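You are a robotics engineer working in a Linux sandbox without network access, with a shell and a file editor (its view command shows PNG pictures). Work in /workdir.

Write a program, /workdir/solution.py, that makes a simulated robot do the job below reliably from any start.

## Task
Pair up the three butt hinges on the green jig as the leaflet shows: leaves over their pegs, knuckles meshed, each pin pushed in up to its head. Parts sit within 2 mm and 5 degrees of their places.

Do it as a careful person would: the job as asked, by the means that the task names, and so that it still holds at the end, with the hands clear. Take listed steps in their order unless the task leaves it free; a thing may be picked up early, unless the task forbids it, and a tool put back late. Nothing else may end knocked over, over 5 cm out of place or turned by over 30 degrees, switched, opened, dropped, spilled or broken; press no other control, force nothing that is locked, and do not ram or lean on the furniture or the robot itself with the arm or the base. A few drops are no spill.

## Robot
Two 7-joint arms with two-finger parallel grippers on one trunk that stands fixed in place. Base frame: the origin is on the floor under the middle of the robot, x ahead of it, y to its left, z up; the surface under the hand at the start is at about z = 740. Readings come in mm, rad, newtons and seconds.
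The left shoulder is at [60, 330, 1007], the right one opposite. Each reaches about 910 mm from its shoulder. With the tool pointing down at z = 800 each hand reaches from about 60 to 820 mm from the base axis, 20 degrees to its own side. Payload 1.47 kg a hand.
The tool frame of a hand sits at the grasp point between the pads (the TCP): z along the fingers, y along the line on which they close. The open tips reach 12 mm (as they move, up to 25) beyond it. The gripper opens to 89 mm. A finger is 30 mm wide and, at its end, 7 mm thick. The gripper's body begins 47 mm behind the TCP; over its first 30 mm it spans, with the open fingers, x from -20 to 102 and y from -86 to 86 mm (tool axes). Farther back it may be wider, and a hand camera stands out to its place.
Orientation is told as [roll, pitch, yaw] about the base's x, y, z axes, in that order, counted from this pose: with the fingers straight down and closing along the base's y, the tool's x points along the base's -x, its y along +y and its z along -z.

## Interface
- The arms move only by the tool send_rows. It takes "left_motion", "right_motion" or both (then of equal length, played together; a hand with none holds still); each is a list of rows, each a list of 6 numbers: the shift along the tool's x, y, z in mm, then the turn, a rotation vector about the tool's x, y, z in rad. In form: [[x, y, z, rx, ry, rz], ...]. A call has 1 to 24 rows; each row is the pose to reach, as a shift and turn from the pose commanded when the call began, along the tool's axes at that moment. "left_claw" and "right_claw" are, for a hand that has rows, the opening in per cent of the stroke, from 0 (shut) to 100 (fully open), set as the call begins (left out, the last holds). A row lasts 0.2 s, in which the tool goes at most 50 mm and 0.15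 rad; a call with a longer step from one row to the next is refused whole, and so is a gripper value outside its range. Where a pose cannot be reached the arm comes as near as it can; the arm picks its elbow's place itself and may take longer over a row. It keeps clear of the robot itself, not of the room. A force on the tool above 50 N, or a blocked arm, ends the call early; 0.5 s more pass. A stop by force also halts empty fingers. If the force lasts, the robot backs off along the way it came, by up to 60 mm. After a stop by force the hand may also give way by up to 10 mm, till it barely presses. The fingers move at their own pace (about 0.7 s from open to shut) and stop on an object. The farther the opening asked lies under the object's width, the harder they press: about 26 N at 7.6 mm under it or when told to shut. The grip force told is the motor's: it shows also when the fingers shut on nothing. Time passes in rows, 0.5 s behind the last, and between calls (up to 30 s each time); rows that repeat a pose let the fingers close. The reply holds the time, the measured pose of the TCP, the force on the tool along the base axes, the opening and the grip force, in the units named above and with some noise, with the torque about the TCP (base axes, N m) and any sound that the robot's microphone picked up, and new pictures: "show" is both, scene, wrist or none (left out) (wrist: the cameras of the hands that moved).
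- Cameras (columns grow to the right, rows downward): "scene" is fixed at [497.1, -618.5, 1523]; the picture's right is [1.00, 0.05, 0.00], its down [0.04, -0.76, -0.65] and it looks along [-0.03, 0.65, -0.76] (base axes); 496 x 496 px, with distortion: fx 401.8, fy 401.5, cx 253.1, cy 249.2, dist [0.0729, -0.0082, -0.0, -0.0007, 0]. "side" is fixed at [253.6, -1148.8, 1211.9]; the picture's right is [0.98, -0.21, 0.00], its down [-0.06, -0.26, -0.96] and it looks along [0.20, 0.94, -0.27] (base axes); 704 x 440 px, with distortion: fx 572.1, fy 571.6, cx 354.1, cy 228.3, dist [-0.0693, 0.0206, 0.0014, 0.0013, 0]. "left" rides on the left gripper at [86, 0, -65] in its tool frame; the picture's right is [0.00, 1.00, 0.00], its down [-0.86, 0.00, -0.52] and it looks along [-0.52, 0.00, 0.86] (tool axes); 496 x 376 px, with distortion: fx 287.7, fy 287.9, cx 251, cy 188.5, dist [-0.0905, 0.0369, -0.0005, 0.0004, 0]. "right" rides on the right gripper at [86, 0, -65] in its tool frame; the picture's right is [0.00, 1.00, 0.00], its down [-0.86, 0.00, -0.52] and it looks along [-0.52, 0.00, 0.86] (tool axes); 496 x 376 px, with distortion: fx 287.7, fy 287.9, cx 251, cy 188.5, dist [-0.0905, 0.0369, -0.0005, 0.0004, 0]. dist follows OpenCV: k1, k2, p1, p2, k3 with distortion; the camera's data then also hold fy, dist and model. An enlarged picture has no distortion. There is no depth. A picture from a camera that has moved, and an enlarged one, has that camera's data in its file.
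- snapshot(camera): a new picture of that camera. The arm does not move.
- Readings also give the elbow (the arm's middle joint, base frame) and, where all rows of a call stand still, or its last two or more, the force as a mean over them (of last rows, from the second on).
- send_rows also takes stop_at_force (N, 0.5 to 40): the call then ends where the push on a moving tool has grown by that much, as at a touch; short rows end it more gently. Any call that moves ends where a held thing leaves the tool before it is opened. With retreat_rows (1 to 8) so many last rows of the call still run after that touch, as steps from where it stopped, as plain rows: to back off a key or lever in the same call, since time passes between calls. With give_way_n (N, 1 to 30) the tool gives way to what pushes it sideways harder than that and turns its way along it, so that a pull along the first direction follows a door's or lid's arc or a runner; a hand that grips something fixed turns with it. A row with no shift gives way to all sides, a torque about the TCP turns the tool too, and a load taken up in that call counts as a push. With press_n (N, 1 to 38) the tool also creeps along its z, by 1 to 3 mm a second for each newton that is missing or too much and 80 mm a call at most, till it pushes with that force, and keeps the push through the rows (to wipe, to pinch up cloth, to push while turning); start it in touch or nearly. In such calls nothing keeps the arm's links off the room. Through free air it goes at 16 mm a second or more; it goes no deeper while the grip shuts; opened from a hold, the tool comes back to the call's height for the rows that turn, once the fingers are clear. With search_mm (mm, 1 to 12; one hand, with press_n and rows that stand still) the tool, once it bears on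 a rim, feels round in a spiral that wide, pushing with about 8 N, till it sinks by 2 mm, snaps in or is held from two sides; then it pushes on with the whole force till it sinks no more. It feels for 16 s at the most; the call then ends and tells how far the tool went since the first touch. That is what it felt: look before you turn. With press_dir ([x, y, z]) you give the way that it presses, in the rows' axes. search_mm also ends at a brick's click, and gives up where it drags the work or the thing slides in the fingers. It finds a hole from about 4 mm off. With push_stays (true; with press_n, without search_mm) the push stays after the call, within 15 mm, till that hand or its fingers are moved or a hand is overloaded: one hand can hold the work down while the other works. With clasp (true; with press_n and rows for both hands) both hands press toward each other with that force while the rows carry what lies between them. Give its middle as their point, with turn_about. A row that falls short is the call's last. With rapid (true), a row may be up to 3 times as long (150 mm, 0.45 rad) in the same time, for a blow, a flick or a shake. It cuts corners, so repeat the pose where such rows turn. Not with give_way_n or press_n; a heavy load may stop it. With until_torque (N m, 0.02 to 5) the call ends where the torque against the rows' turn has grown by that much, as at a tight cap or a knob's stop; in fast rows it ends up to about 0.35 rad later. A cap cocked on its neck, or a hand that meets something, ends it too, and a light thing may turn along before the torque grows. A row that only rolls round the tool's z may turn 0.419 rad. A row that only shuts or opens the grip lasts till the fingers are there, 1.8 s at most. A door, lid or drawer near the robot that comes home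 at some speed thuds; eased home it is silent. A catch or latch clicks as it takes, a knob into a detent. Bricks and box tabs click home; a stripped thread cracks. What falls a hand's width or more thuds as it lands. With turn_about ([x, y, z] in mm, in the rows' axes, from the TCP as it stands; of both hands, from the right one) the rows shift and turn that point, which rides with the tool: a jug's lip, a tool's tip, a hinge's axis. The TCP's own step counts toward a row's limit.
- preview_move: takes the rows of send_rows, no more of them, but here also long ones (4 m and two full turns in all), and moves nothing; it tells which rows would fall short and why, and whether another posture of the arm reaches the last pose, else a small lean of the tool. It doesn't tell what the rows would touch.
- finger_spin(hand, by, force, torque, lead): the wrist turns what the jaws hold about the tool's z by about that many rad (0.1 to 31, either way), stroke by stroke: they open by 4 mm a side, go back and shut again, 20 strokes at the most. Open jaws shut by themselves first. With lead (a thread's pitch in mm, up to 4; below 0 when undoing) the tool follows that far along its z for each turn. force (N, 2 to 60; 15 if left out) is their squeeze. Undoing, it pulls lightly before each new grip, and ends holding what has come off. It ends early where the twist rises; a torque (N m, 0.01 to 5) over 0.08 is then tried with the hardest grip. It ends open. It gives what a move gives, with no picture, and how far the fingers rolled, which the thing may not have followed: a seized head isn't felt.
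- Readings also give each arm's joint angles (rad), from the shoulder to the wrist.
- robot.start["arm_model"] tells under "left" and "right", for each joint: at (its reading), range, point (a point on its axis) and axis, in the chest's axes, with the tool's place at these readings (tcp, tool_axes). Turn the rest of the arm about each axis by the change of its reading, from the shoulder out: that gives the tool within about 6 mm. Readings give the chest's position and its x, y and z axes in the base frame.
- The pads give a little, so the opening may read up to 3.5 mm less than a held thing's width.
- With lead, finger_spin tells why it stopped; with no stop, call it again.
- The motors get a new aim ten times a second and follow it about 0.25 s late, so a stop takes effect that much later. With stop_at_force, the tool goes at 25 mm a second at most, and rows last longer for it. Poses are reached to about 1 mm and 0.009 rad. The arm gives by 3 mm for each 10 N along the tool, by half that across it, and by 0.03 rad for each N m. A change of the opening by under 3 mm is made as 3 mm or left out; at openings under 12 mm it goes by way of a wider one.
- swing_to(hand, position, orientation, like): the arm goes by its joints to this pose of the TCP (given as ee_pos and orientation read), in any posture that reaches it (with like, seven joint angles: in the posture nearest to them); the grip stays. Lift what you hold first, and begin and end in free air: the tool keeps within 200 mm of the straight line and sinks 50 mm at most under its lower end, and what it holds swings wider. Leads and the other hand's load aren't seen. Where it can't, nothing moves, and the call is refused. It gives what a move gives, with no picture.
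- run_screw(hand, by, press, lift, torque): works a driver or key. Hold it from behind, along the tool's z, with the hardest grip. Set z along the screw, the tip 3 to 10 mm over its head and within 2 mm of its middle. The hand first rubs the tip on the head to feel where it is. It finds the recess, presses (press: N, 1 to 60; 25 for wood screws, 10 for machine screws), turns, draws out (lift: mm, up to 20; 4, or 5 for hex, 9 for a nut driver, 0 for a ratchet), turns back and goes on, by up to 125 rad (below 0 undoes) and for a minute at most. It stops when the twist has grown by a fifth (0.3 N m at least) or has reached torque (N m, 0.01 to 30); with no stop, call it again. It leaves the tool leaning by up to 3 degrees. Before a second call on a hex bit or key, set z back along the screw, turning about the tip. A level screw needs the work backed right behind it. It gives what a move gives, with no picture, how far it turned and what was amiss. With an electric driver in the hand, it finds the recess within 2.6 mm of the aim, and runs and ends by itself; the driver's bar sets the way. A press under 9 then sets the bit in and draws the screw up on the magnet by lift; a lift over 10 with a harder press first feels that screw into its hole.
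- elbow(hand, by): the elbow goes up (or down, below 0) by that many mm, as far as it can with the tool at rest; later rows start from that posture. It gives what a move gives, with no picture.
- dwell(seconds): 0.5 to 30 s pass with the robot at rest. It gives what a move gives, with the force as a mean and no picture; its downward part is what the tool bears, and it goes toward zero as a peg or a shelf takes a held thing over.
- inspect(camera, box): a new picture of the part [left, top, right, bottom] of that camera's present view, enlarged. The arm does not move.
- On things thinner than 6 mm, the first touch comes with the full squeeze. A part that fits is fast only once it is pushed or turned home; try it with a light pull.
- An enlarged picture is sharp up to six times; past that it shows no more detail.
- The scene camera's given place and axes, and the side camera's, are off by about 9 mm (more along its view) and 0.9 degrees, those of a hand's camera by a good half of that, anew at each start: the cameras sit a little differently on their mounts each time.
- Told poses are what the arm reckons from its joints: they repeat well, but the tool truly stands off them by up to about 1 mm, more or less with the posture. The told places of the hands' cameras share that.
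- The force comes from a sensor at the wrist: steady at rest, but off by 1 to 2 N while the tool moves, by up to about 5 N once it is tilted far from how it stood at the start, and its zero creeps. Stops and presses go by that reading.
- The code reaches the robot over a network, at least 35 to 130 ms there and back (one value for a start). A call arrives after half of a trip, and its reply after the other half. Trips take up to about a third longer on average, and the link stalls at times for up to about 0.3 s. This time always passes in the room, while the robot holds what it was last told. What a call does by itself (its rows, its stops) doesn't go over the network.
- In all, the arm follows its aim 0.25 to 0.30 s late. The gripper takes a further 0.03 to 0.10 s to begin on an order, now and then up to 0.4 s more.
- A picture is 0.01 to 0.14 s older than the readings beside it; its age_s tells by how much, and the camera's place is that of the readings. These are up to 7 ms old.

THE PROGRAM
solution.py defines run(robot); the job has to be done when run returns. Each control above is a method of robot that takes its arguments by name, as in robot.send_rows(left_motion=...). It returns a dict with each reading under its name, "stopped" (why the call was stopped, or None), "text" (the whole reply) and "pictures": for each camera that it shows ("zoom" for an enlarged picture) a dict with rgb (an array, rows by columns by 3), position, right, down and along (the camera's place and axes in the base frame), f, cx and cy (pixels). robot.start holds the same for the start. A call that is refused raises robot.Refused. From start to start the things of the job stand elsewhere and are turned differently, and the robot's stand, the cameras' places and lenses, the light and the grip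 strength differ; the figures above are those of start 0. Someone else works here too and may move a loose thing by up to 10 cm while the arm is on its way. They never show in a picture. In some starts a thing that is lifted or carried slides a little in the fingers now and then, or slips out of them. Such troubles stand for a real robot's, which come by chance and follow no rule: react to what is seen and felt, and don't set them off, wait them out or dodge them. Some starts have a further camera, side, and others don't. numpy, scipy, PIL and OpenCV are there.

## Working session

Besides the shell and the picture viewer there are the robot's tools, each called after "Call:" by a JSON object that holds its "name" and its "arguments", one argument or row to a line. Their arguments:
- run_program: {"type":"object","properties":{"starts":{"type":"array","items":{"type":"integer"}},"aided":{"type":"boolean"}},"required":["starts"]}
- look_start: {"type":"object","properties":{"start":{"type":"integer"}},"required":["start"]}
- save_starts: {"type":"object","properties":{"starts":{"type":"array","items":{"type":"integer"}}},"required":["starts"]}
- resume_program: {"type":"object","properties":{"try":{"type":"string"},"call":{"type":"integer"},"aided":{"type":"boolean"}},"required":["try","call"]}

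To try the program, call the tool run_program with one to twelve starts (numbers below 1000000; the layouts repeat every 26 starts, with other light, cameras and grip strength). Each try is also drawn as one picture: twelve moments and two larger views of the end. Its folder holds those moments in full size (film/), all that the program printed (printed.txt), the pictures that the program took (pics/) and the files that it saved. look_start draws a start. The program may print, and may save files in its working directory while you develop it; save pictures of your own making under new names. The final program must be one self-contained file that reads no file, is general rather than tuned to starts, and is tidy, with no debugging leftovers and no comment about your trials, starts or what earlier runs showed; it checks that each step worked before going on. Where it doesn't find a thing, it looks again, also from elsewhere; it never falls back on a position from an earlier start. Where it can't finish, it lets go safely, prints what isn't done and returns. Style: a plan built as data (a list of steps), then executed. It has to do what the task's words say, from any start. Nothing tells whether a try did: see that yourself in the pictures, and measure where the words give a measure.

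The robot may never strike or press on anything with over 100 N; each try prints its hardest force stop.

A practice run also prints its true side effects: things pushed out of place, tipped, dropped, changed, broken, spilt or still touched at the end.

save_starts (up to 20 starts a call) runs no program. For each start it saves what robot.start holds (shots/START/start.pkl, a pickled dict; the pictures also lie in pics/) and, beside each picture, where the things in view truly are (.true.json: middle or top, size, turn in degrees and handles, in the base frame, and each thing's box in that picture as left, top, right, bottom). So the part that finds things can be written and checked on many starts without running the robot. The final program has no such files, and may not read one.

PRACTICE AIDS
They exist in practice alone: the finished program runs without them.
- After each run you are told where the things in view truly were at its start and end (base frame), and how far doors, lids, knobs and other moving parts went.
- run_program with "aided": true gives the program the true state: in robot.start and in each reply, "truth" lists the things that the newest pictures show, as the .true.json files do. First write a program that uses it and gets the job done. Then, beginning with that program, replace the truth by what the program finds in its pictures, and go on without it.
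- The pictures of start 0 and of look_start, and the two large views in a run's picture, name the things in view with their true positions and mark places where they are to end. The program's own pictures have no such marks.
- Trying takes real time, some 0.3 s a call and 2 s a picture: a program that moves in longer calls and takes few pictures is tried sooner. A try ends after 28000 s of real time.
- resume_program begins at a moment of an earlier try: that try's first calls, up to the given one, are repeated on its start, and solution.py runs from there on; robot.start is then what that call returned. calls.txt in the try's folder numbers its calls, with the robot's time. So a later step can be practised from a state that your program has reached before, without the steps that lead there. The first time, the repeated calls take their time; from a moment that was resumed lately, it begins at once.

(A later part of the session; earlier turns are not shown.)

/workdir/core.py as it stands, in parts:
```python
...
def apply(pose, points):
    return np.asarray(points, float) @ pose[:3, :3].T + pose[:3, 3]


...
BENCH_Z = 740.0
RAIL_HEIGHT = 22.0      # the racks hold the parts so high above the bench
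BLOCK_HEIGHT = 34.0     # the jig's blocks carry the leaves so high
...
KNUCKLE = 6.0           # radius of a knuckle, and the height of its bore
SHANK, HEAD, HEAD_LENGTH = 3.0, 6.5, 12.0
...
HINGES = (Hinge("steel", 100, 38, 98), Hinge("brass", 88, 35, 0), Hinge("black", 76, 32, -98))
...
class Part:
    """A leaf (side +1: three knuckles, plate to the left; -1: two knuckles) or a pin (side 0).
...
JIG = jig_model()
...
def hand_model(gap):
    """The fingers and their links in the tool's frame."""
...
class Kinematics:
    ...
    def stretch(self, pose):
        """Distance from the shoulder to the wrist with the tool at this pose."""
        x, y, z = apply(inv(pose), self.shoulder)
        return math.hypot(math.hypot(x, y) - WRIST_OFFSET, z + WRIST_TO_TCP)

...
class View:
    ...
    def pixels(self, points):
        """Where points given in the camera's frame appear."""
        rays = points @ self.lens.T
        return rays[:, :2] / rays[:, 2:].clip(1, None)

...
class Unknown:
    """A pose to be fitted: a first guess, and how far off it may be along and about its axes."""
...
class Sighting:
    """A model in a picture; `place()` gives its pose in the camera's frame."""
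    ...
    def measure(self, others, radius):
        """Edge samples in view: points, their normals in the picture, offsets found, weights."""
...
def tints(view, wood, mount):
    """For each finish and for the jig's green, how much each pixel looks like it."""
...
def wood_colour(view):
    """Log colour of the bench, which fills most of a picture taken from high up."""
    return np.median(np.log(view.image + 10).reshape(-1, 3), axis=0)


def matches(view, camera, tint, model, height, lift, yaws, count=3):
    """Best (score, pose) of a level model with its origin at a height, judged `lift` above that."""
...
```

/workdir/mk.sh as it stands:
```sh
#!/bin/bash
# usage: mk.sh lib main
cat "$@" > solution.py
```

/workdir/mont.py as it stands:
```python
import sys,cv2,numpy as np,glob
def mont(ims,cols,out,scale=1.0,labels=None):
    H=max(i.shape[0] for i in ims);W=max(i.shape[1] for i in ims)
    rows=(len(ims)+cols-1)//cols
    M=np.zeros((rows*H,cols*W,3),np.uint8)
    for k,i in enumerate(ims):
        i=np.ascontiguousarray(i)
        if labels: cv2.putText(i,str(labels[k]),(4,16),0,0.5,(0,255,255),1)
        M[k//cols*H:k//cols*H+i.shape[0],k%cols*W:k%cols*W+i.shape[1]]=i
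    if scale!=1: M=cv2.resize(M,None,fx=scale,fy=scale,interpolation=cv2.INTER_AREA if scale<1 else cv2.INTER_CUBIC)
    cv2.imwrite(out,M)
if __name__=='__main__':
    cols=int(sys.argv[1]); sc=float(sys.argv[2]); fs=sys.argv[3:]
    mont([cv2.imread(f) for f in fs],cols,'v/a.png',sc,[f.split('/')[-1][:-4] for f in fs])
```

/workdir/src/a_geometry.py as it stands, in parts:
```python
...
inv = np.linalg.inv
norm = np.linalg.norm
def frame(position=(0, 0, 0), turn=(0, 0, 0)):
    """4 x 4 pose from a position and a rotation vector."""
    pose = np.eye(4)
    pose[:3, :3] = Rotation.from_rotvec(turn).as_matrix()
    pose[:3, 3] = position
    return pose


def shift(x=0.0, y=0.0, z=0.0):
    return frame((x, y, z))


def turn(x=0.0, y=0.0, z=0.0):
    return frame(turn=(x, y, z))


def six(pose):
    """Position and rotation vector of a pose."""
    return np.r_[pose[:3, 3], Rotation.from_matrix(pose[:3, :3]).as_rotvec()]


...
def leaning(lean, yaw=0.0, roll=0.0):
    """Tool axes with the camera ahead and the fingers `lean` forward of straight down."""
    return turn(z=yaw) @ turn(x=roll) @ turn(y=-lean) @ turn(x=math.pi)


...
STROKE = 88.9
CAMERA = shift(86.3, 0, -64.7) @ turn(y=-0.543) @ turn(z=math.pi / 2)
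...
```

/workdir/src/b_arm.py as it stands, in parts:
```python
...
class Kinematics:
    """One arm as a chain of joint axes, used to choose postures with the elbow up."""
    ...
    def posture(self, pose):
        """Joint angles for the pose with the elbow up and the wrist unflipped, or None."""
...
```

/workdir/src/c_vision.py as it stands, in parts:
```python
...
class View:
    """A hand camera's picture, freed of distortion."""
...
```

```bash
cd /workdir && cat > src/e_motion.py <<'E'


# ---------------------------------------------------------------- one arm with its hand and camera

class Setback(Exception):
    """A step did not work and has to be tried anew."""


TOOL_AT_ZERO = np.diag([-1.0, 1.0, -1.0])


class Arm:
    """Moves one arm and takes its pictures. Poses are those that its camera's told place implies."""

    def __init__(self, robot, name, side):
        self.robot, self.name, self.side = robot, name, side
        self.kinematics = Kinematics(robot.start["arm_model"][name], np.array(robot.start["chest position"]))
        self.mount = np.eye(4)      # from the camera's told place to its true one
        self.bias = np.eye(4)       # from the tool's reading to its pose
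        self.note(robot.start)

    def note(self, reply):
        self.reading = frame(reply[self.name + "_ee_pos"])
        self.reading[:3, :3] = Rotation.from_euler("xyz", reply[self.name + "_orientation"]).as_matrix() @ TOOL_AT_ZERO
        self.gap = reply[self.name + "_finger_gap"]
        self.force = np.array(reply[self.name + "_force"])
        self.stopped = reply.get("stopped")

    @property
    def pose(self):
        return self.reading @ self.bias

    def look(self):
        view = View(self.robot.snapshot(camera=self.name)["pictures"][self.name], self.gap)
        self.bias = inv(self.reading) @ view.told @ inv(CAMERA)
        return view

    def send(self, rows, gap=None, **options):
        options[self.name + "_motion"] = np.asarray(rows, float).tolist()
        if gap is not None:
            options[self.name + "_claw"] = float(np.clip(100 * gap / STROKE, 0, 100))
        self.note(self.robot.send_rows(**options))

    def rows_through(self, poses, step):
        """Rows along straight lines through the poses, at most `step` mm apart."""
        rows = [np.zeros(6)]
        for pose in poses:
            start, end = rows[-1], six(inv(self.reading) @ pose @ inv(self.bias))
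            count = math.ceil(max(norm((end - start)[:3]) / step, norm((end - start)[3:]) / 0.12, 1))
            rows += [start + (end - start) * (i + 1) / count for i in range(count)]
        return rows[1:]

    def move(self, *poses, step=40, hold=2, gap=None, force=None):
        """Go straight through the poses; with `force`, only up to a touch. Tells whether it got there."""
        rows = self.rows_through(poses, step)
        if len(rows) + hold > 24:
            if len(poses) == 1:
                poses = (self.reading @ frame(*np.split(rows[len(rows) // 2], 2)) @ self.bias,) + poses
            return all(self.move(pose, step=step, hold=hold * (pose is poses[-1]), gap=gap, force=force) for pose in poses)
        self.send(rows + rows[-1:] * hold, gap, **({"stop_at_force": force} if force else {}))
        return not self.stopped and norm((self.pose - poses[-1])[:3, 3]) < 6

    def set_gap(self, gap):
        self.send(np.zeros((3, 6)), gap)

    def swing(self, pose):
        """Go by the joints to a pose, taking up the elbow-up posture."""
        reading, like = pose @ inv(self.bias), self.kinematics.posture(pose)
        orientation = Rotation.from_matrix(reading[:3, :3] @ TOOL_AT_ZERO).as_euler("xyz")
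        self.note(self.robot.swing_to(hand=self.name, position=reading[:3, 3].tolist(),
                                      orientation=orientation.tolist(), like=like.tolist()))
E
cat > src/x1.py <<'E'

def run(robot):
    np.set_printoptions(precision=3,suppress=True,linewidth=160)
    arms=[Arm(robot,'left',1),Arm(robot,'right',-1)]
    def st(a,tag,r=None):
        print(tag,a.name,a.pose[:3,3].round(1),a.stopped,a.force,a.gap)
    sw=robot.swing_to
    for a in arms:
        a.move(shift(400,a.side*280,1070)@turn(z=math.pi)@leaning(0)); st(a,'out')
    for a in arms:
        P=shift(520,a.side*230,1090)@leaning(.54)
        like=a.kinematics.posture(P)
        try:
            a.swing(P); st(a,'swing')
        except robot.Refused as e: print('refused',e)
        r=robot.dwell(seconds=.5); print(like,r[a.name+'_joint angles'],r[a.name+'_elbow'],r['time_s'],six(inv(P)@a.pose))
        a.note(r); print(six(inv(P)@a.pose))
    r=robot.snapshot(camera='left'); print(r.keys())
E
./mk.sh src/a_geometry.py src/b_arm.py src/c_vision.py src/d_search.py src/e_motion.py src/x1.py
```

```text
(no output)
```

Call:
{"name": "run_program", "arguments": {
  "starts": [0,3]
}}

```text
start 0: the program ran to its end; ended at 14 s after 7 calls; force stops 0; side effects: none; picture: runs/009_start0/film.png
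truly, at the start (base frame, mm): steel three-knuckle leaf middle [378.0, 135.0, 768.0], turned 61.0 degrees; steel two-knuckle leaf middle [466.0, -189.0, 768.0], turned -123.0 degrees; steel button-head pin middle [690.0, -162.0, 765.0], turned -94.0 degrees; brass three-knuckle leaf middle [448.0, 260.0, 768.0], turned 61.0 degrees; brass two-knuckle leaf middle [426.0, -249.0, 768.0], turned -123.0 degrees; brass button-head pin middle [681.0, -212.0, 765.0], turned -94.0 degrees; black three-knuckle leaf middle [413.0, 198.0, 768.0], turned 61.0 degrees; black two-knuckle leaf middle [505.0, -129.0, 768.0], turned -123.0 degrees; black button-head pin middle [671.0, -261.0, 765.0], turned -94.0 degrees; parts board middle [466.0, -189.0, 751.0], turned -123.0 degrees; parts board middle [413.0, 198.0, 751.0], turned -119.0 degrees; pin cradle middle [678.0, -211.0, 752.0], turned -94.0 degrees
truly, at the end (base frame, mm): steel three-knuckle leaf middle [378.0, 135.0, 768.0], turned 61.0 degrees; steel two-knuckle leaf middle [466.0, -189.0, 768.0], turned -123.0 degrees; steel button-head pin middle [690.0, -162.0, 765.0], turned -94.0 degrees; brass three-knuckle leaf middle [448.0, 260.0, 768.0], turned 61.0 degrees; brass two-knuckle leaf middle [426.0, -249.0, 768.0], turned -123.0 degrees; brass button-head pin middle [681.0, -212.0, 765.0], turned -94.0 degrees; black three-knuckle leaf middle [413.0, 198.0, 768.0], turned 61.0 degrees; black two-knuckle leaf middle [505.0, -129.0, 768.0], turned -123.0 degrees; black button-head pin middle [671.0, -261.0, 765.0], turned -94.0 degrees; parts board middle [466.0, -189.0, 751.0], turned -123.0 degrees; parts board middle [413.0, 198.0, 751.0], turned -119.0 degrees; pin cradle middle [678.0, -211.0,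 752.0], turned -94.0 degrees; grooved roller middle [529.0, -500.0, 748.0], turned -90.0 degrees
out left [ 399.9  279.9 1069.7] None [ 0.1 -0.1  0. ] 88.9
out right [ 399.9 -279.7 1069.8] None [-0.2  0.2 -0.2] 88.9
swing left [ 520.1  229.7 1089.4] None [-0.4  0.7 -0.1] 88.9
[ 0.243 -0.407  0.015  2.291 -0.187  0.742  0.363] [0.23, -0.407, 0.026, 2.29, -0.178, 0.742, 0.36] [-6.1, 343.9, 1296.9] 9.0 [-0.223  0.3    0.566  0.001 -0.002 -0.005]
[-0.137 -0.1    0.617 -0.    -0.002 -0.003]
swing right [ 520.3 -230.3 1089.8] None [-0.4 -0.9  0.8] 88.9
[ 0.244 -0.407  0.015  2.29  -0.187  0.742  0.364] [0.241, -0.407, 0.016, 2.29, -0.182, 0.742, 0.356] [-5.9, -345.0, 1297.0] 14.1 [ 0.154  0.3    0.326  0.001 -0.003 -0.001]
[ 0.034  0.2    0.137  0.002 -0.001 -0.003]
dict_keys(['stopped', 'text', 'taken', 'pictures'])

start 3: the program ran to its end; ended at 15 s after 7 calls; force stops 0; side effects: none; picture: runs/009_start3/film.png
truly, at the start (base frame, mm): steel three-knuckle leaf middle [472.0, 322.0, 768.0], turned 53.0 degrees; steel two-knuckle leaf middle [422.0, -161.0, 768.0], turned -107.0 degrees; steel button-head pin middle [701.0, -157.0, 765.0], turned -84.0 degrees; brass three-knuckle leaf middle [559.0, 437.0, 768.0], turned 53.0 degrees; brass two-knuckle leaf middle [402.0, -230.0, 768.0], turned -107.0 degrees; brass button-head pin middle [701.0, -208.0, 765.0], turned -84.0 degrees; black three-knuckle leaf middle [515.0, 380.0, 768.0], turned 53.0 degrees; black two-knuckle leaf middle [443.0, -92.0, 768.0], turned -107.0 degrees; black button-head pin middle [700.0, -258.0, 765.0], turned -84.0 degrees; brass wire guide middle [509.0, -685.0, 756.0], turned -90.0 degrees; grooved roller middle [519.0, -600.0, 748.0], turned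 -90.0 degrees; brass wire guide middle [509.0, -780.0, 756.0], turned -90.0 degrees; grooved roller middle [514.0, -525.0, 748.0], turned -90.0 degrees; grooved roller middle [604.0, -575.0, 748.0], turned -90.0 degrees; parts board middle [515.0, 380.0, 751.0], turned -127.0 degrees; grooved roller middle [599.0, -495.0, 748.0], turned -90.0 degrees
truly, at the end (base frame, mm): steel three-knuckle leaf middle [472.0, 322.0, 768.0], turned 53.0 degrees; steel two-knuckle leaf middle [422.0, -161.0, 768.0], turned -107.0 degrees; steel button-head pin middle [701.0, -157.0, 765.0], turned -84.0 degrees; brass three-knuckle leaf middle [559.0, 437.0, 768.0], turned 53.0 degrees; brass two-knuckle leaf middle [402.0, -230.0, 768.0], turned -107.0 degrees; brass button-head pin middle [701.0, -208.0, 765.0], turned -84.0 degrees; black three-knuckle leaf middle [515.0, 380.0, 768.0], turned 53.0 degrees; black two-knuckle leaf middle [443.0, -92.0, 768.0], turned -107.0 degrees; black button-head pin middle [700.0, -258.0, 765.0], turned -84.0 degrees; parts board middle [422.0, -161.0, 751.0], turned -107.0 degrees; parts board middle [515.0, 380.0, 751.0], turned -127.0 degrees; pin cradle middle [699.0, -207.0, 752.0], turned -84.0 degrees; grooved roller middle [529.0, -450.0, 748.0], turned -90.0 degrees; leaflet middle [862.0, 173.0, 873.0], turned -77.0 degrees; grooved roller middle [599.0, -495.0, 748.0], turned -90.0 degrees
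out left [ 399.4  280.7 1070.2] None [0.1 0.  0. ] 88.8
out right [ 399.8 -279.6 1070.4] None [ 0.1 -0.2 -0.1] 88.8
swing left [ 520.3  230.4 1090.1] None [ 0.1  0.3 -0.4] 88.8
[ 0.243 -0.408  0.015  2.291 -0.187  0.742  0.363] [0.216, -0.405, 0.038, 2.288, -0.171, 0.744, 0.351] [-5.9, 343.2, 1296.9] 10.1 [ 0.309 -0.4    0.068  0.001 -0.    -0.001]
[ 0.36   0.    -0.017 -0.    -0.002  0.   ]
swing right [ 519.6 -230.2 1089.8] None [-0.8 -0.3 -0.3] 88.8
[ 0.243 -0.408  0.015  2.292 -0.187  0.742  0.363] [0.215, -0.408, 0.038, 2.292, -0.169, 0.74, 0.351] [-7.1, -343.0, 1297.1] 15.0 [-0.446  0.2   -0.034  0.001 -0.001  0.001]
[-0.257  0.3   -0.154  0.    -0.001  0.003]
dict_keys(['stopped', 'text', 'taken', 'pictures'])
```

```bash
cd /workdir && cat > src/f_job.py <<'E'


# ---------------------------------------------------------------- grips

SQUEEZE = 2.5           # the pads give by about so much
LEANS = (0.45, 0.35, 0.55, 0.25, 0.65, 0.15, 0.75, 0.85)


@dataclass
class Grip:
    pose: np.ndarray    # of the tool, in the part's frame
    width: float        # of the part between the pads


def leaf_grip(part, lean, roll=0.14):
    """Across the leaf, rolled so that the pad at the plate's edge faces the pad on the knuckle."""
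    side, axes = part.side, leaning(lean, roll=-part.side * roll)
    across = -side * axes[:3, 1]
    low, high = KNUCKLE * across[2] - KNUCKLE, side * part.hinge.width * across[1]
    corners = apply(axes, hand_model(round(high - low - SQUEEZE)).corners)
    corners = corners[corners @ across < 0]
    lowest = corners[corners[:, 2].argmin()]
    if side > 0:
        x, z = -min(2.5 * (1 / math.tan(lean) - math.tan(lean)), 13), 0.7
    else:
        x, z = -18 + 5.3 * math.tan(lean), 1.5
    z -= lowest[2]
    return Grip(shift(x - lowest[0], ((low + high) / 2 - z * across[2]) / across[1], z) @ axes, high - low)


def pin_grip(lean, depth):
    """On the head, the fingers' lowest corner `depth` under the axis."""
    axes = leaning(lean)
    corners = apply(axes, hand_model(round(2 * HEAD - SQUEEZE)).corners)
    lowest = corners[corners[:, 2].argmin()]
    x = -1.5 - min((depth + 0.3) / math.tan(lean), 22)
    return Grip(shift(x - lowest[0], 0, -depth - lowest[2]) @ axes, 2 * HEAD)


def lifted(pose, height):
    return shift(z=height) @ pose


def aimed(target, distance, axes):
    """Tool pose with these axes that has the target in the middle of the camera's picture."""
    return shift(*target) @ axes @ shift(*-apply(CAMERA, (0, 0, distance)))


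# ---------------------------------------------------------------- the job

CARRY_Z = 805.0
YAWS = np.arange(72) * math.pi / 36


class Job:
    def __init__(self, robot):
        self.robot = robot
        self.arms = (Arm(robot, "left", 1), Arm(robot, "right", -1))
        self.jig = {}           # the jig's pose as each arm sees it
        self.wood = {}          # the bench's colour in each camera
        self.lies = {}          # where each loose part was last seen
        self.seated = []
        self.busy = None

    def arm_for(self, part):
        return self.arms[part.side < 1]

    def hand_in(self, arm, view, sought=False):
        return Sighting(view, hand_model(view.gap), lambda: inv(CAMERA @ arm.mount), sought)

    def surroundings(self, arm, view, jig, sought=True):
        to_camera = inv(view.told @ arm.mount)
        return ([self.hand_in(arm, view), Sighting(view, JIG, lambda: to_camera @ jig.pose, sought)]
                + [Sighting(view, part.model, lambda part=part: to_camera @ jig.pose @ part.seat, sought)
                   for part in self.seated])

    def survey(self):
        for arm in self.arms:
            arm.move(shift(400, arm.side * 280, 1070) @ turn(z=math.pi) @ leaning(0), hold=0, gap=STROKE)
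        for arm in self.arms:
            arm.swing(shift(520, arm.side * 230, 1090) @ leaning(0.54))
        found = []
        self.overview = {}
        for arm in self.arms:
            view = self.overview[arm] = arm.look()
            self.wood[arm] = wood_colour(view)
            green = tints(view, self.wood[arm], CAMERA)["green"]
            found += matches(view, view.told, green, JIG, BENCH_Z, 10, np.linspace(-0.2, 0.2, 9), 1)
        self.jig = dict.fromkeys(self.arms, max(found, key=lambda match: match[0])[1])

    def take_turn(self, arm):
        if self.busy is not arm:
            for other in self.arms:
                if other is not arm:
                    self.park(other)
            self.busy = arm

    def park(self, arm):
        if arm.pose[2, 3] < 900:
            arm.move(lifted(arm.pose, 900 - arm.pose[2, 3]), hold=0)
        arm.swing(shift(400, np.clip(self.jig[arm][1, 3] + arm.side * 340, -430, 430), 1060) @ leaning(0.3))

    def calibrate(self, arm):
        self.take_turn(arm)
        views = []
        for yaw, lean, distance, aside, gap in ((0.3, 0.6, 230, 70, STROKE), (0, 0.85, 250, 20, STROKE), (-0.6, 0.7, 240, 40, 45)):
            arm.move(aimed(apply(self.jig[arm], (50, arm.side * aside, 30)), distance, leaning(lean, arm.side * yaw)), gap=gap)
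            views.append(arm.look())
        mount, jig = Unknown(np.eye(4), 5, 0.012), Unknown(self.jig[arm], (15, 15, 0.5), (0.001, 0.001, 0.05))
        slips = [Unknown(np.eye(4), 0.6, 0.002) for _ in views]
        jigs = [Sighting(view, JIG, lambda view=view, slip=slip: inv(view.told @ slip.pose @ mount.pose) @ jig.pose)
                for view, slip in zip(views, slips)]
        hands = [Sighting(view, hand_model(view.gap), lambda: inv(CAMERA @ mount.pose), False) for view in views]
        fit(jigs + hands, [mount, jig], (20, 16, 12, 10, 8, 6, 4, 3))
        for hand in hands[1:]:
            hand.sought = True
        fit(jigs + hands, [mount, jig] + slips, (4, 3, 2, 2))
        arm.mount, self.jig[arm] = mount.pose, jig.pose
        view = self.overview[arm]
        maps = tints(view, self.wood[arm], CAMERA @ arm.mount)
        for part in PARTS:
            if self.arm_for(part) is arm:
                score, self.lies[part] = matches(view, view.told @ arm.mount, maps[part.hinge.finish], part.model,
                                                 BENCH_Z + RAIL_HEIGHT + 3 * part.is_pin, 3 * (not part.is_pin), YAWS, 1)[0]

    def choose_grip(self, arm, part):
        for lean in LEANS:
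            grip = pin_grip(lean, 9) if part.is_pin else leaf_grip(part, lean)
            poses = [pose @ grip.pose for pose in (self.lies[part], self.jig[arm] @ part.seat)]
            if all(200 < arm.kinematics.stretch(pose) < 625 and arm.kinematics.posture(pose) is not None for pose in poses):
                return grip
        raise Setback("it is out of reach")

    def measure_loose(self, arm, part, search):
        view = arm.look()
        camera, guess = view.told @ arm.mount, self.lies[part]
        if search:
            tint = tints(view, self.wood[arm], CAMERA @ arm.mount)[part.hinge.finish]
            score, guess = matches(view, camera, tint, part.model, guess[2, 3], 3 * (not part.is_pin), YAWS, 1)[0]
        lie = Unknown(guess, (4, 4, 1.5), (0.01, 0.01, 0.06))
        seen = Sighting(view, part.model, lambda: inv(camera) @ lie.pose)
        fit([seen, self.hand_in(arm, view)], [lie], (6, 4, 3, 2, 2))
        if seen.support < 0.45:
            raise Setback("it is not where it was")
        self.lies[part] = lie.pose

    def pick(self, arm, part):
        grip = self.choose_grip(arm, part)
        above = lifted(self.lies[part] @ grip.pose, 75)
        if arm.pose[2, 3] > 950:
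            arm.swing(lifted(above, 40))
        arm.move(above, gap=STROKE)
        self.measure_loose(arm, part, True)
        arm.move(lifted(self.lies[part] @ grip.pose, 22), gap=grip.width + 10)
        self.measure_loose(arm, part, False)
        if not arm.move(self.lies[part] @ grip.pose, step=3, force=5):
            raise Setback("the fingers met something")
        held = inv(arm.pose) @ self.lies[part]
        arm.set_gap(0)
        if abs(arm.gap - grip.width + SQUEEZE) > 3:
            raise Setback("the fingers missed it")
        arm.move(lifted(arm.pose, 10), step=4, hold=0)
        arm.move(lifted(arm.pose, CARRY_Z - self.lies[part][2, 3] - 10), step=15, hold=0)
        return held

    def measure_held(self, arm, part, held):
        view = arm.look()
        jig = Unknown(self.jig[arm], (1.5, 1.5, 1.0), (0.002, 0.002, 0.005))
        hold = Unknown(held, (2, 1, 1.5), (0.02, 0.02, 0.02))
        seen = Sighting(view, part.model, lambda: inv(CAMERA @ arm.mount) @ hold.pose)
        fit(self.surroundings(arm, view, jig) + [seen], [jig, hold])
        self.jig[arm] = jig.pose
        return hold.pose

    def line_up(self, arm, part, held, offset):
        for _ in range(4):
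            arm.move(self.jig[arm] @ part.seat @ offset @ inv(held), step=25, hold=3)
            held = self.measure_held(arm, part, held)
            error = six(inv(self.jig[arm] @ part.seat @ offset) @ arm.pose @ held)
            if norm(error[:3]) < 1.5 and norm(error[3:]) < 0.02:
                break
        return held

    def place_leaf(self, arm, part, held):
        arm.move(lifted(self.jig[arm] @ part.seat @ inv(held), CARRY_Z - BENCH_Z - BLOCK_HEIGHT), step=25, hold=0)
        held = self.line_up(arm, part, held, shift(z=14))
        seat = self.jig[arm] @ part.seat @ inv(held)
        arm.move(lifted(seat, 8), lifted(seat, 0.3 if part.side > 0 else 2), step=1.2, force=4)
        arm.set_gap(arm.gap + 11)
        arm.move(lifted(arm.pose, 15), step=6, hold=0)
        arm.move(lifted(arm.pose, 45), gap=STROKE)

    def insert_pin(self, arm, part, held):
        length = part.hinge.length
        start = shift(x=-length - 12)
        arm.move(lifted(self.jig[arm] @ part.seat @ start @ inv(held), CARRY_Z - BENCH_Z - 40), step=25, hold=0)
        held = self.line_up(arm, part, held, start)
        seat = self.jig[arm] @ part.seat
        arm.move(seat @ shift(x=-length - 2) @ inv(held), seat @ shift(x=-length + 8) @ inv(held), step=1.5, force=5, hold=0)
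        arm.move(seat @ shift(x=-8) @ inv(held), step=4, force=8)
        arm.set_gap(arm.gap + 12)
        arm.move(shift(x=-30) @ arm.pose, step=10, hold=0)
        arm.set_gap(0)
        axes = leaning(0.45)
        corners = apply(axes, hand_model(0).corners)
        front = corners[corners[:, 0].argmax()]
        pusher = shift(*-front) @ axes
        arm.move(seat @ shift(x=-HEAD_LENGTH - 12) @ pusher, step=10, force=5)
        arm.move(seat @ shift(x=-HEAD_LENGTH + 2) @ pusher, step=1, force=8)
        arm.move(shift(x=-6) @ arm.pose, shift(-6, 0, 60) @ arm.pose, hold=0, step=20)
        arm.move(shift(x=35) @ arm.pose, gap=STROKE)

    def check(self, arm, part):
        view = arm.look()
        jig = Unknown(self.jig[arm], (1.5, 1.5, 1.0), (0.002, 0.002, 0.005))
        seat = Unknown(part.seat, 2, (0.03, 0.03, 0.03))
        seen = Sighting(view, part.model, lambda: inv(view.told @ arm.mount) @ jig.pose @ seat.pose)
        fit(self.surroundings(arm, view, jig) + [seen], [jig, seat])
        self.seated.append(part)

    def mount(self, part):
        arm = self.arm_for(part)
        self.take_turn(arm)
        held = self.pick(arm, part)
        (self.insert_pin if part.is_pin else self.place_leaf)(arm, part, held)
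        self.check(arm, part)


PARTS = [Part(hinge, side) for hinge in HINGES for side in (1, -1, 0)]


def run(robot):
    job = Job(robot)
    job.survey()
    for arm in job.arms[::-1]:
        job.calibrate(arm)
    for part in PARTS:
        job.mount(part)
    job.park(job.busy)
E
cat > src/z_dev.py <<'E'


# ======== development logging
import pickle, traceback, sys, os
np.set_printoptions(precision=2,suppress=True,linewidth=200)
LOG=open('dev.txt','w'); N=[0]; CALL=[0]; TRUTH={}; FITS=[]
def log(*a): print(*a,file=LOG,flush=True)
def fmt(v): return '['+' '.join(f'{x:.1f}' for x in v[:3])+'|'+' '.join(f'{1000*x:.0f}' for x in v[3:])+']'
def caller():
    f=sys._getframe(2)
    while f and not isinstance(f.f_locals.get('self'),Job): f=f.f_back
    return f.f_code.co_name if f else '?'
def draw(sightings,scale=2):
    ims={}
    for s in sightings:
        im=ims.setdefault(id(s.view),cv2.resize(s.view.image[...,::-1].astype('uint8'),None,fx=scale,fy=scale,interpolation=cv2.INTER_CUBIC))
        if not s.sought: continue
        keep=s.support,s.shown; r=s.measure(sightings,2); s.support,s.shown=keep
        if not r: continue
        for q,o in zip(s.view.pixels(apply(s.place(),r[0])),r[2]):
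            x,y=np.round((q+.5)*scale-.5).astype(int); im[y:y+2,x:x+2]=(0,255,0) if abs(o)<.9 else (0,0,255)
    return list(ims.values())
_fit=fit
def fit(sightings,unknowns,*a,**k):
    r=_fit(sightings,unknowns,*a,**k); N[0]+=1; c=caller()
    log(f'   fit{N[0]}',c,' '.join(fmt(u.offset) for u in unknowns[:3]),'sup',' '.join(f'{s.support:.2f}/{s.shown:.1f}' for s in sightings if s.sought and s.shown>.02))
    cv2.imwrite(f'f{N[0]:03d}.jpg',draw(sightings)[-1])
    return r
_move=Arm.move
def move(self,*p,**k):
    r=_move(self,*p,**k); e=six(inv(p[-1])@self.pose); e[:3]=(self.pose-p[-1])[:3,3]
    if k.get('force') or not r or VERBOSE: log(f'   c{CALL[0]}',caller(),self.name[0],self.pose[:3,3].round(1),'err',fmt(e),'F',self.force,'gap',self.gap,self.stopped or '', '' if r else 'SHORT')
    return r
Arm.move=move
_gap=Arm.set_gap
def set_gap(self,*a,**k):
    _gap(self,*a,**k); log(f'   c{CALL[0]} gap',self.gap,'F',self.force,self.stopped or '')
Arm.set_gap=set_gap
_mount=Job.mount
def mount(self,part):
    log('==',part,'call',CALL[0]); return _mount(self,part)
Job.mount=mount
class Spy:
    def __init__(s,r): s._r=r; s.start=r.start; s.Refused=r.Refused
    def __getattr__(s,n):
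        f=getattr(s._r,n)
        def g(**k):
            r=f(**k); CALL[0]+=1
            for t in r.get('truth') or []: TRUTH[t['name']]=t
            if 'sound' in r.get('text','').lower() or r.get('sound') or r.get('sounds'): log('   SOUND',[l for l in r['text'].split('\n') if 'sound' in l.lower()])
            if n in('snapshot','inspect'): FITS.append((CALL[0],r['pictures'],r.get('truth')))
            return r
        return g
_run=run
VERBOSE=False
def run(robot):
    try: _run(Spy(robot))
    except Exception: log(traceback.format_exc()); print('EXC',traceback.format_exc()[-300:])
    pickle.dump(FITS,open('pics.pkl','wb'))
E
cat > mk.sh <<'E'
#!/bin/bash
cd /workdir; cat src/[a-h]_*.py > core.py; cat core.py "$@" > solution.py
E
rm -f src/dev_collect.py.bak; ls src; ./mk.sh src/z_dev.py; python3 - <<'E'
from core import *
np.set_printoptions(precision=2,suppress=True,linewidth=200)
for p in PARTS[:3]:
    g=pin_grip(.45,9) if p.is_pin else leaf_grip(p,.45)
    c=apply(g.pose,hand_model(round(g.width-SQUEEZE)).corners); m=g.pose[1,3]
    print(p,g.pose[:3,3],g.width,[x[x[:,2].argmin()] for x in (c[c[:,1]>m],c[c[:,1]<m])])
E
```

```text
a_geometry.py
b_arm.py
c_vision.py
d_search.py
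dev_collect.py
e_motion.py
f_job.py
x1.py
z_dev.py
steel three-knuckle leaf [-1.44 18.93 24.02] 44.46546654394563 [array([-3.97, 42.92, -6.42]), array([-3.97, -7.58,  0.7 ])]
steel two-knuckle leaf [-12.92 -19.05  24.82] 44.465466543945624 [array([-15.44,   7.47,   1.5 ]), array([-15.44, -43.03,  -5.62])]
steel pin [-18.74   0.    18.86] 13.0 [array([-20.75,   7.  ,  -9.  ]), array([-20.75,  -7.  ,  -9.  ])]
```

Call:
{"name": "run_program", "arguments": {
  "starts": [0],
  "aided": true
}}

```text
start 0: the program ran to its end; ended at 305 s after 199 calls; force stops 0; side effects: none; picture: runs/010_start0/film.png
truly, at the start (base frame, mm): steel three-knuckle leaf middle [378.0, 135.0, 768.0], turned 61.0 degrees; steel two-knuckle leaf middle [466.0, -189.0, 768.0], turned -123.0 degrees; steel button-head pin middle [690.0, -162.0, 765.0], turned -94.0 degrees; brass three-knuckle leaf middle [448.0, 260.0, 768.0], turned 61.0 degrees; brass two-knuckle leaf middle [426.0, -249.0, 768.0], turned -123.0 degrees; brass button-head pin middle [681.0, -212.0, 765.0], turned -94.0 degrees; black three-knuckle leaf middle [413.0, 198.0, 768.0], turned 61.0 degrees; black two-knuckle leaf middle [505.0, -129.0, 768.0], turned -123.0 degrees; black button-head pin middle [671.0, -261.0, 765.0], turned -94.0 degrees; parts board middle [466.0, -189.0, 751.0], turned -123.0 degrees; parts board middle [413.0, 198.0, 751.0], turned -119.0 degrees; pin cradle middle [678.0, -211.0, 752.0], turned -94.0 degrees
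truly, at the end (base frame, mm): steel three-knuckle leaf middle [669.0, 112.0, 783.0], turned 118.0 degrees; steel two-knuckle leaf middle [674.0, 88.0, 766.0], turned -90.0 degrees; steel button-head pin middle [580.0, 105.0, 750.0], turned -110.0 degrees; brass three-knuckle leaf middle [661.0, -11.0, 758.0], turned 91.0 degrees; brass two-knuckle leaf middle [662.0, -8.0, 765.0], turned -89.0 degrees; brass button-head pin middle [644.0, -4.0, 765.0], turned -99.0 degrees; black three-knuckle leaf middle [650.0, -97.0, 766.0], turned 90.0 degrees; black two-knuckle leaf middle [498.0, -118.0, 768.0], turned -125.0 degrees; black button-head pin middle [670.0, -259.0, 765.0], turned -95.0 degrees; pin cradle middle [678.0, -209.0, 752.0], turned -95.0 degrees; parts board middle [465.0, -188.0, 751.0], turned -124.0 degrees; leaflet middle [885.0, -21.0, 873.0], turned -81.0 degrees; parts board middle [413.0, 198.0, 751.0], turned -119.0 degrees; grooved roller middle [529.0, -500.0, 748.0], turned -90.0 degrees; grooved roller middle [599.0, -545.0, 748.0], turned -90.0 degrees
EXC     ~~~~~~^^^^^^^^^^^
  File "solution.py", line 778, in mount
    held = self.pick(arm, part)
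  File "solution.py", line 702, in pick
    grip = self.choose_grip(arm, part)
  File "solution.py", line 686, in choose_grip
    raise Setback("it is out of reach")
<run_path>.Setback: it is out of reach
```

```bash
cd /workdir && head -60 runs/010_start0/dev.txt | cut -c1-200; ls runs/010_start0 | head -20
```

```text
   fit1 calibrate [-6.8 3.5 -4.8|7 26 7] [-4.1 -3.6 0.1|0 0 -12] sup 0.24/0.9 0.29/1.0 0.28/0.9
   fit2 calibrate [-6.5 3.3 -4.9|4 25 11] [-4.8 -3.6 0.3|0 -0 -17] [0.0 0.1 0.7|-0 1 2] sup 0.26/0.9 0.35/1.0 0.29/0.9 0.19/0.9 0.13/1.0
   fit3 calibrate [-3.8 8.3 0.7|37 19 -33] [-0.1 -3.8 0.3|-0 1 41] sup 0.23/0.8 0.29/0.9 0.26/0.9
   fit4 calibrate [-3.2 7.3 0.7|28 17 -26] [-1.5 -3.4 -0.2|0 0 33] [-0.2 -0.2 0.0|0 0 -2] sup 0.23/0.9 0.31/0.9 0.27/0.9 0.13/0.9 0.13/1.0
== steel three-knuckle leaf call 20
   fit5 measure_loose [0.3 -0.3 -3.0|-5 -10 34] sup 0.64/1.0
   fit6 measure_loose [-1.3 1.3 0.7|-1 -6 7] sup 0.64/1.0
   c25 pick l [374.2 142.3 783.7] err [-0.3 -0.3 0.3|-0 -4 5] F [ 0.   0.5 -0.1] gap 54.9  
   c26 gap 44.4 F [0.1 0.7 0.6] 
   fit7 measure_held [-1.5 1.0 -0.4|-0 -0 2] [-0.8 0.8 0.1|-1 -1 7] sup 0.33/0.3 0.35/0.8
   c32 place_leaf l [657.8 118.6 804.5] err [-1.0 -0.3 6.6|0 0 4] F [0.5 0.4 1. ] gap 44.4 stopped in row 10 (left hand): the force on the tool changed by as much as was asked; the commanded pose now 
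   c33 gap 55.6 F [-0.2  0.4  0.1] 
   fit8 check [1.2 0.5 2.2|-0 -1 -2] [0.1 0.0 1.5|-41 -13 3] sup 0.27/0.6 0.53/1.0
== steel two-knuckle leaf call 36
   fit9 measure_loose [0.6 0.2 0.2|-3 -8 15] sup 0.87/1.0
   fit10 measure_loose [-0.3 0.8 -0.5|-5 -0 -1] sup 0.92/1.0
   c44 pick r [ 451.6 -179.3  787.7] err [1.0 -0.1 1.2|-0 4 -3] F [ 1.6 -1.8  3.5] gap 54.2  
   c45 gap 44.4 F [ 0.9 -2.4  1.4] 
   fit11 measure_held [-1.0 0.3 0.1|0 -0 2] [0.1 0.9 -0.3|-4 28 1] sup 0.10/0.3 0.38/0.5 0.30/1.0
   fit12 measure_held [-1.9 1.0 -0.6|-0 1 -2] [-0.1 1.1 -0.8|-8 8 4] sup 0.14/0.3 0.47/0.5 0.34/1.0
   c53 place_leaf r [647.6  77.9 805.6] err [0.4 -0.3 3.4|-3 -3 5] F [ 0.3 -0.8  0.8] gap 44.4 stopped in row 11 (right hand): the force on the tool changed by as much as was asked; the commanded pose
   c54 gap 55.6 F [ 0.2 -0.9  0.3] 
   fit13 check [-0.4 -0.0 -0.2|0 0 2] [0.5 1.1 -1.5|24 -18 -1] sup 0.28/0.5 0.27/0.9 0.34/0.9
== steel pin call 57
   fit14 measure_loose [-0.0 0.7 0.3|-0 -2 -5] sup 0.84/1.0
   fit15 measure_loose [-0.4 1.3 0.2|0 -2 -0] sup 0.81/1.0
   c62 pick r [ 623.3 -153.2  784.7] err [0.3 -0.2 0.4|2 2 -2] F [ 0.  -0.6  0.8] gap 23.1  
   c63 gap 12.9 F [-0.2 -1.4  0.8] 
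   fit16 measure_held [0.8 -0.1 0.2|-1 -0 11] [-0.0 0.8 -0.2|0 3 3] sup 1.00/0.0 0.47/0.8
   fit17 measure_held [0.1 0.3 0.1|-0 -0 1] [-0.4 1.5 -0.7|1 8 -19] sup 0.99/0.1 0.53/0.8
   fit18 measure_held [-0.4 -0.1 -0.1|0 0 -0] [-0.6 0.6 -1.9|2 12 -9] sup 0.99/0.1 0.80/0.8
   fit19 measure_held [0.4 0.1 -0.4|0 -1 -2] [-0.5 0.2 -1.5|1 7 -4] sup 0.83/0.1 0.82/0.8
   c75 insert_pin r [499.4  97.  802.2] err [-1.7 -0.1 -0.3|-8 -6 4] F [-3.  -1.7  0.2] gap 12.9  
   c76 insert_pin r [521.3  97.7 803.4] err [-63.8 1.3 0.9|-4 -1 1] F [-0.4 -0.7  0.6] gap 0.0 stopped in row 6 (right hand): the held thing left the tool; the commanded pose is now the measured one S
   c77 gap 11.9 F [-0.1 -0.6  0.3] 
   c79 gap 0.0 F [-0.2 -0.7  0.2] 
   c80 insert_pin r [562.9 102.3 792. ] err [-0.0 0.0 -0.1|0 -0 -4] F [ 0.  -0.7  0.3] gap 0.0  
   c81 insert_pin r [576.7 103.1 791.9] err [-0.2 0.9 -0.2|-5 -1 4] F [-0.3 -0.7  0.3] gap 0.0  
   fit20 check [0.3 0.3 -1.1|-1 0 1] [-0.8 -2.8 0.3|0 -0 -1] sup 0.22/0.5 0.16/0.9 0.15/0.9 0.12/0.6
== brass three-knuckle leaf call 84
   fit21 measure_loose [0.2 -0.7 -3.6|-3 -9 34] sup 0.67/1.0
   fit22 measure_loose [-0.0 1.0 1.3|0 -1 10] sup 0.52/1.0
   c92 pick l [445.8 268.1 784.1] err [0.1 0.1 0.0|1 -1 -1] F [0.1 0.5 0.7] gap 51.4  
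   c93 gap 41.6 F [0.2 0.6 0.7] 
   fit23 measure_held [0.0 0.1 0.6|-0 -0 2] [-0.7 0.6 0.5|-3 5 24] sup 0.14/0.4 0.28/0.4 0.15/0.7 0.19/0.9
   c99 place_leaf l [655.7  20.1 805.1] err [-0.5 -0.0 6.7|-4 -1 -1] F [0.2 0.4 1.4] gap 41.6 stopped in row 9 (left hand): the force on the tool changed by as much as was asked; the commanded pose no
   c100 gap 52.8 F [0.2 0.8 0.6] 
   fit24 check [-1.6 0.6 -1.7|-0 1 -3] [1.6 -1.2 -1.4|4 1 -24] sup 0.31/0.6 0.17/0.6 0.13/0.7 0.19/0.9
== brass two-knuckle leaf call 103
   fit25 measure_loose [0.9 -0.1 -0.3|-2 -5 12] sup 0.91/1.0
   fit26 measure_loose [-0.7 0.9 -0.1|-4 -1 2] sup 0.91/1.0
   c111 pick r [ 411.6 -239.4  787.7] err [0.8 -0.5 0.8|4 2 -3] F [ 1.3 -1.9  3.4] gap 52.1  
   c112 gap 41.6 F [-0.3 -2.   5.3] 
   fit27 measure_held [-0.3 -0.4 0.7|1 -2 -6] [0.4 1.4 -0.6|-4 33 -1] sup 0.33/0.4 0.17/0.6 0.21/0.9 0.02/0.3 0.46/0.4 0.32/0.9
   fit28 measure_held [-0.2 -0.5 0.4|-0 -1 -1] [0.5 1.4 0.6|-8 -18 -33] sup 0.31/0.5 0.20/0.6 0.24/0.9 0.02/0.3 0.41/0.4 0.66/0.9
   fit29 measure_held [-0.4 -0.7 0.4|-1 -2 -1] [0.3 0.3 0.6|1 -12 -10] sup 0.31/0.5 0.20/0.6 0.19/1.0 0.02/0.3 0.47/0.5 0.87/0.9
   c122 place_leaf r [639.8 -21.2 805.5] err [-0.0 0.6 2.9|1 6 4] F [ 0.  -0.3  0.3] gap 41.6 stopped in row 12 (right hand): the force on the tool changed by as much as was asked; the commanded pose 
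   c123 gap 52.8 F [ 0.2 -0.9  0. ] 
   fit30 check [0.8 0.3 -0.1|-1 -1 -0] [-0.1 -0.5 1.8|-8 6 7] sup 0.29/0.6 0.14/0.8 0.19/0.9 0.19/0.1 0.26/0.9 0.20/1.0
== brass pin call 126
calls.txt
dev.txt
f001.jpg
f002.jpg
f003.jpg
f004.jpg
f005.jpg
f006.jpg
f007.jpg
f008.jpg
f009.jpg
f010.jpg
f011.jpg
f012.jpg
f013.jpg
f014.jpg
f015.jpg
f016.jpg
f017.jpg
f018.jpg
```

```bash
cd /workdir && python3 mont.py 4 0.5 runs/010_start0/f00[2-9].jpg runs/010_start0/f01[0-7].jpg
```

```text
(no output)
```

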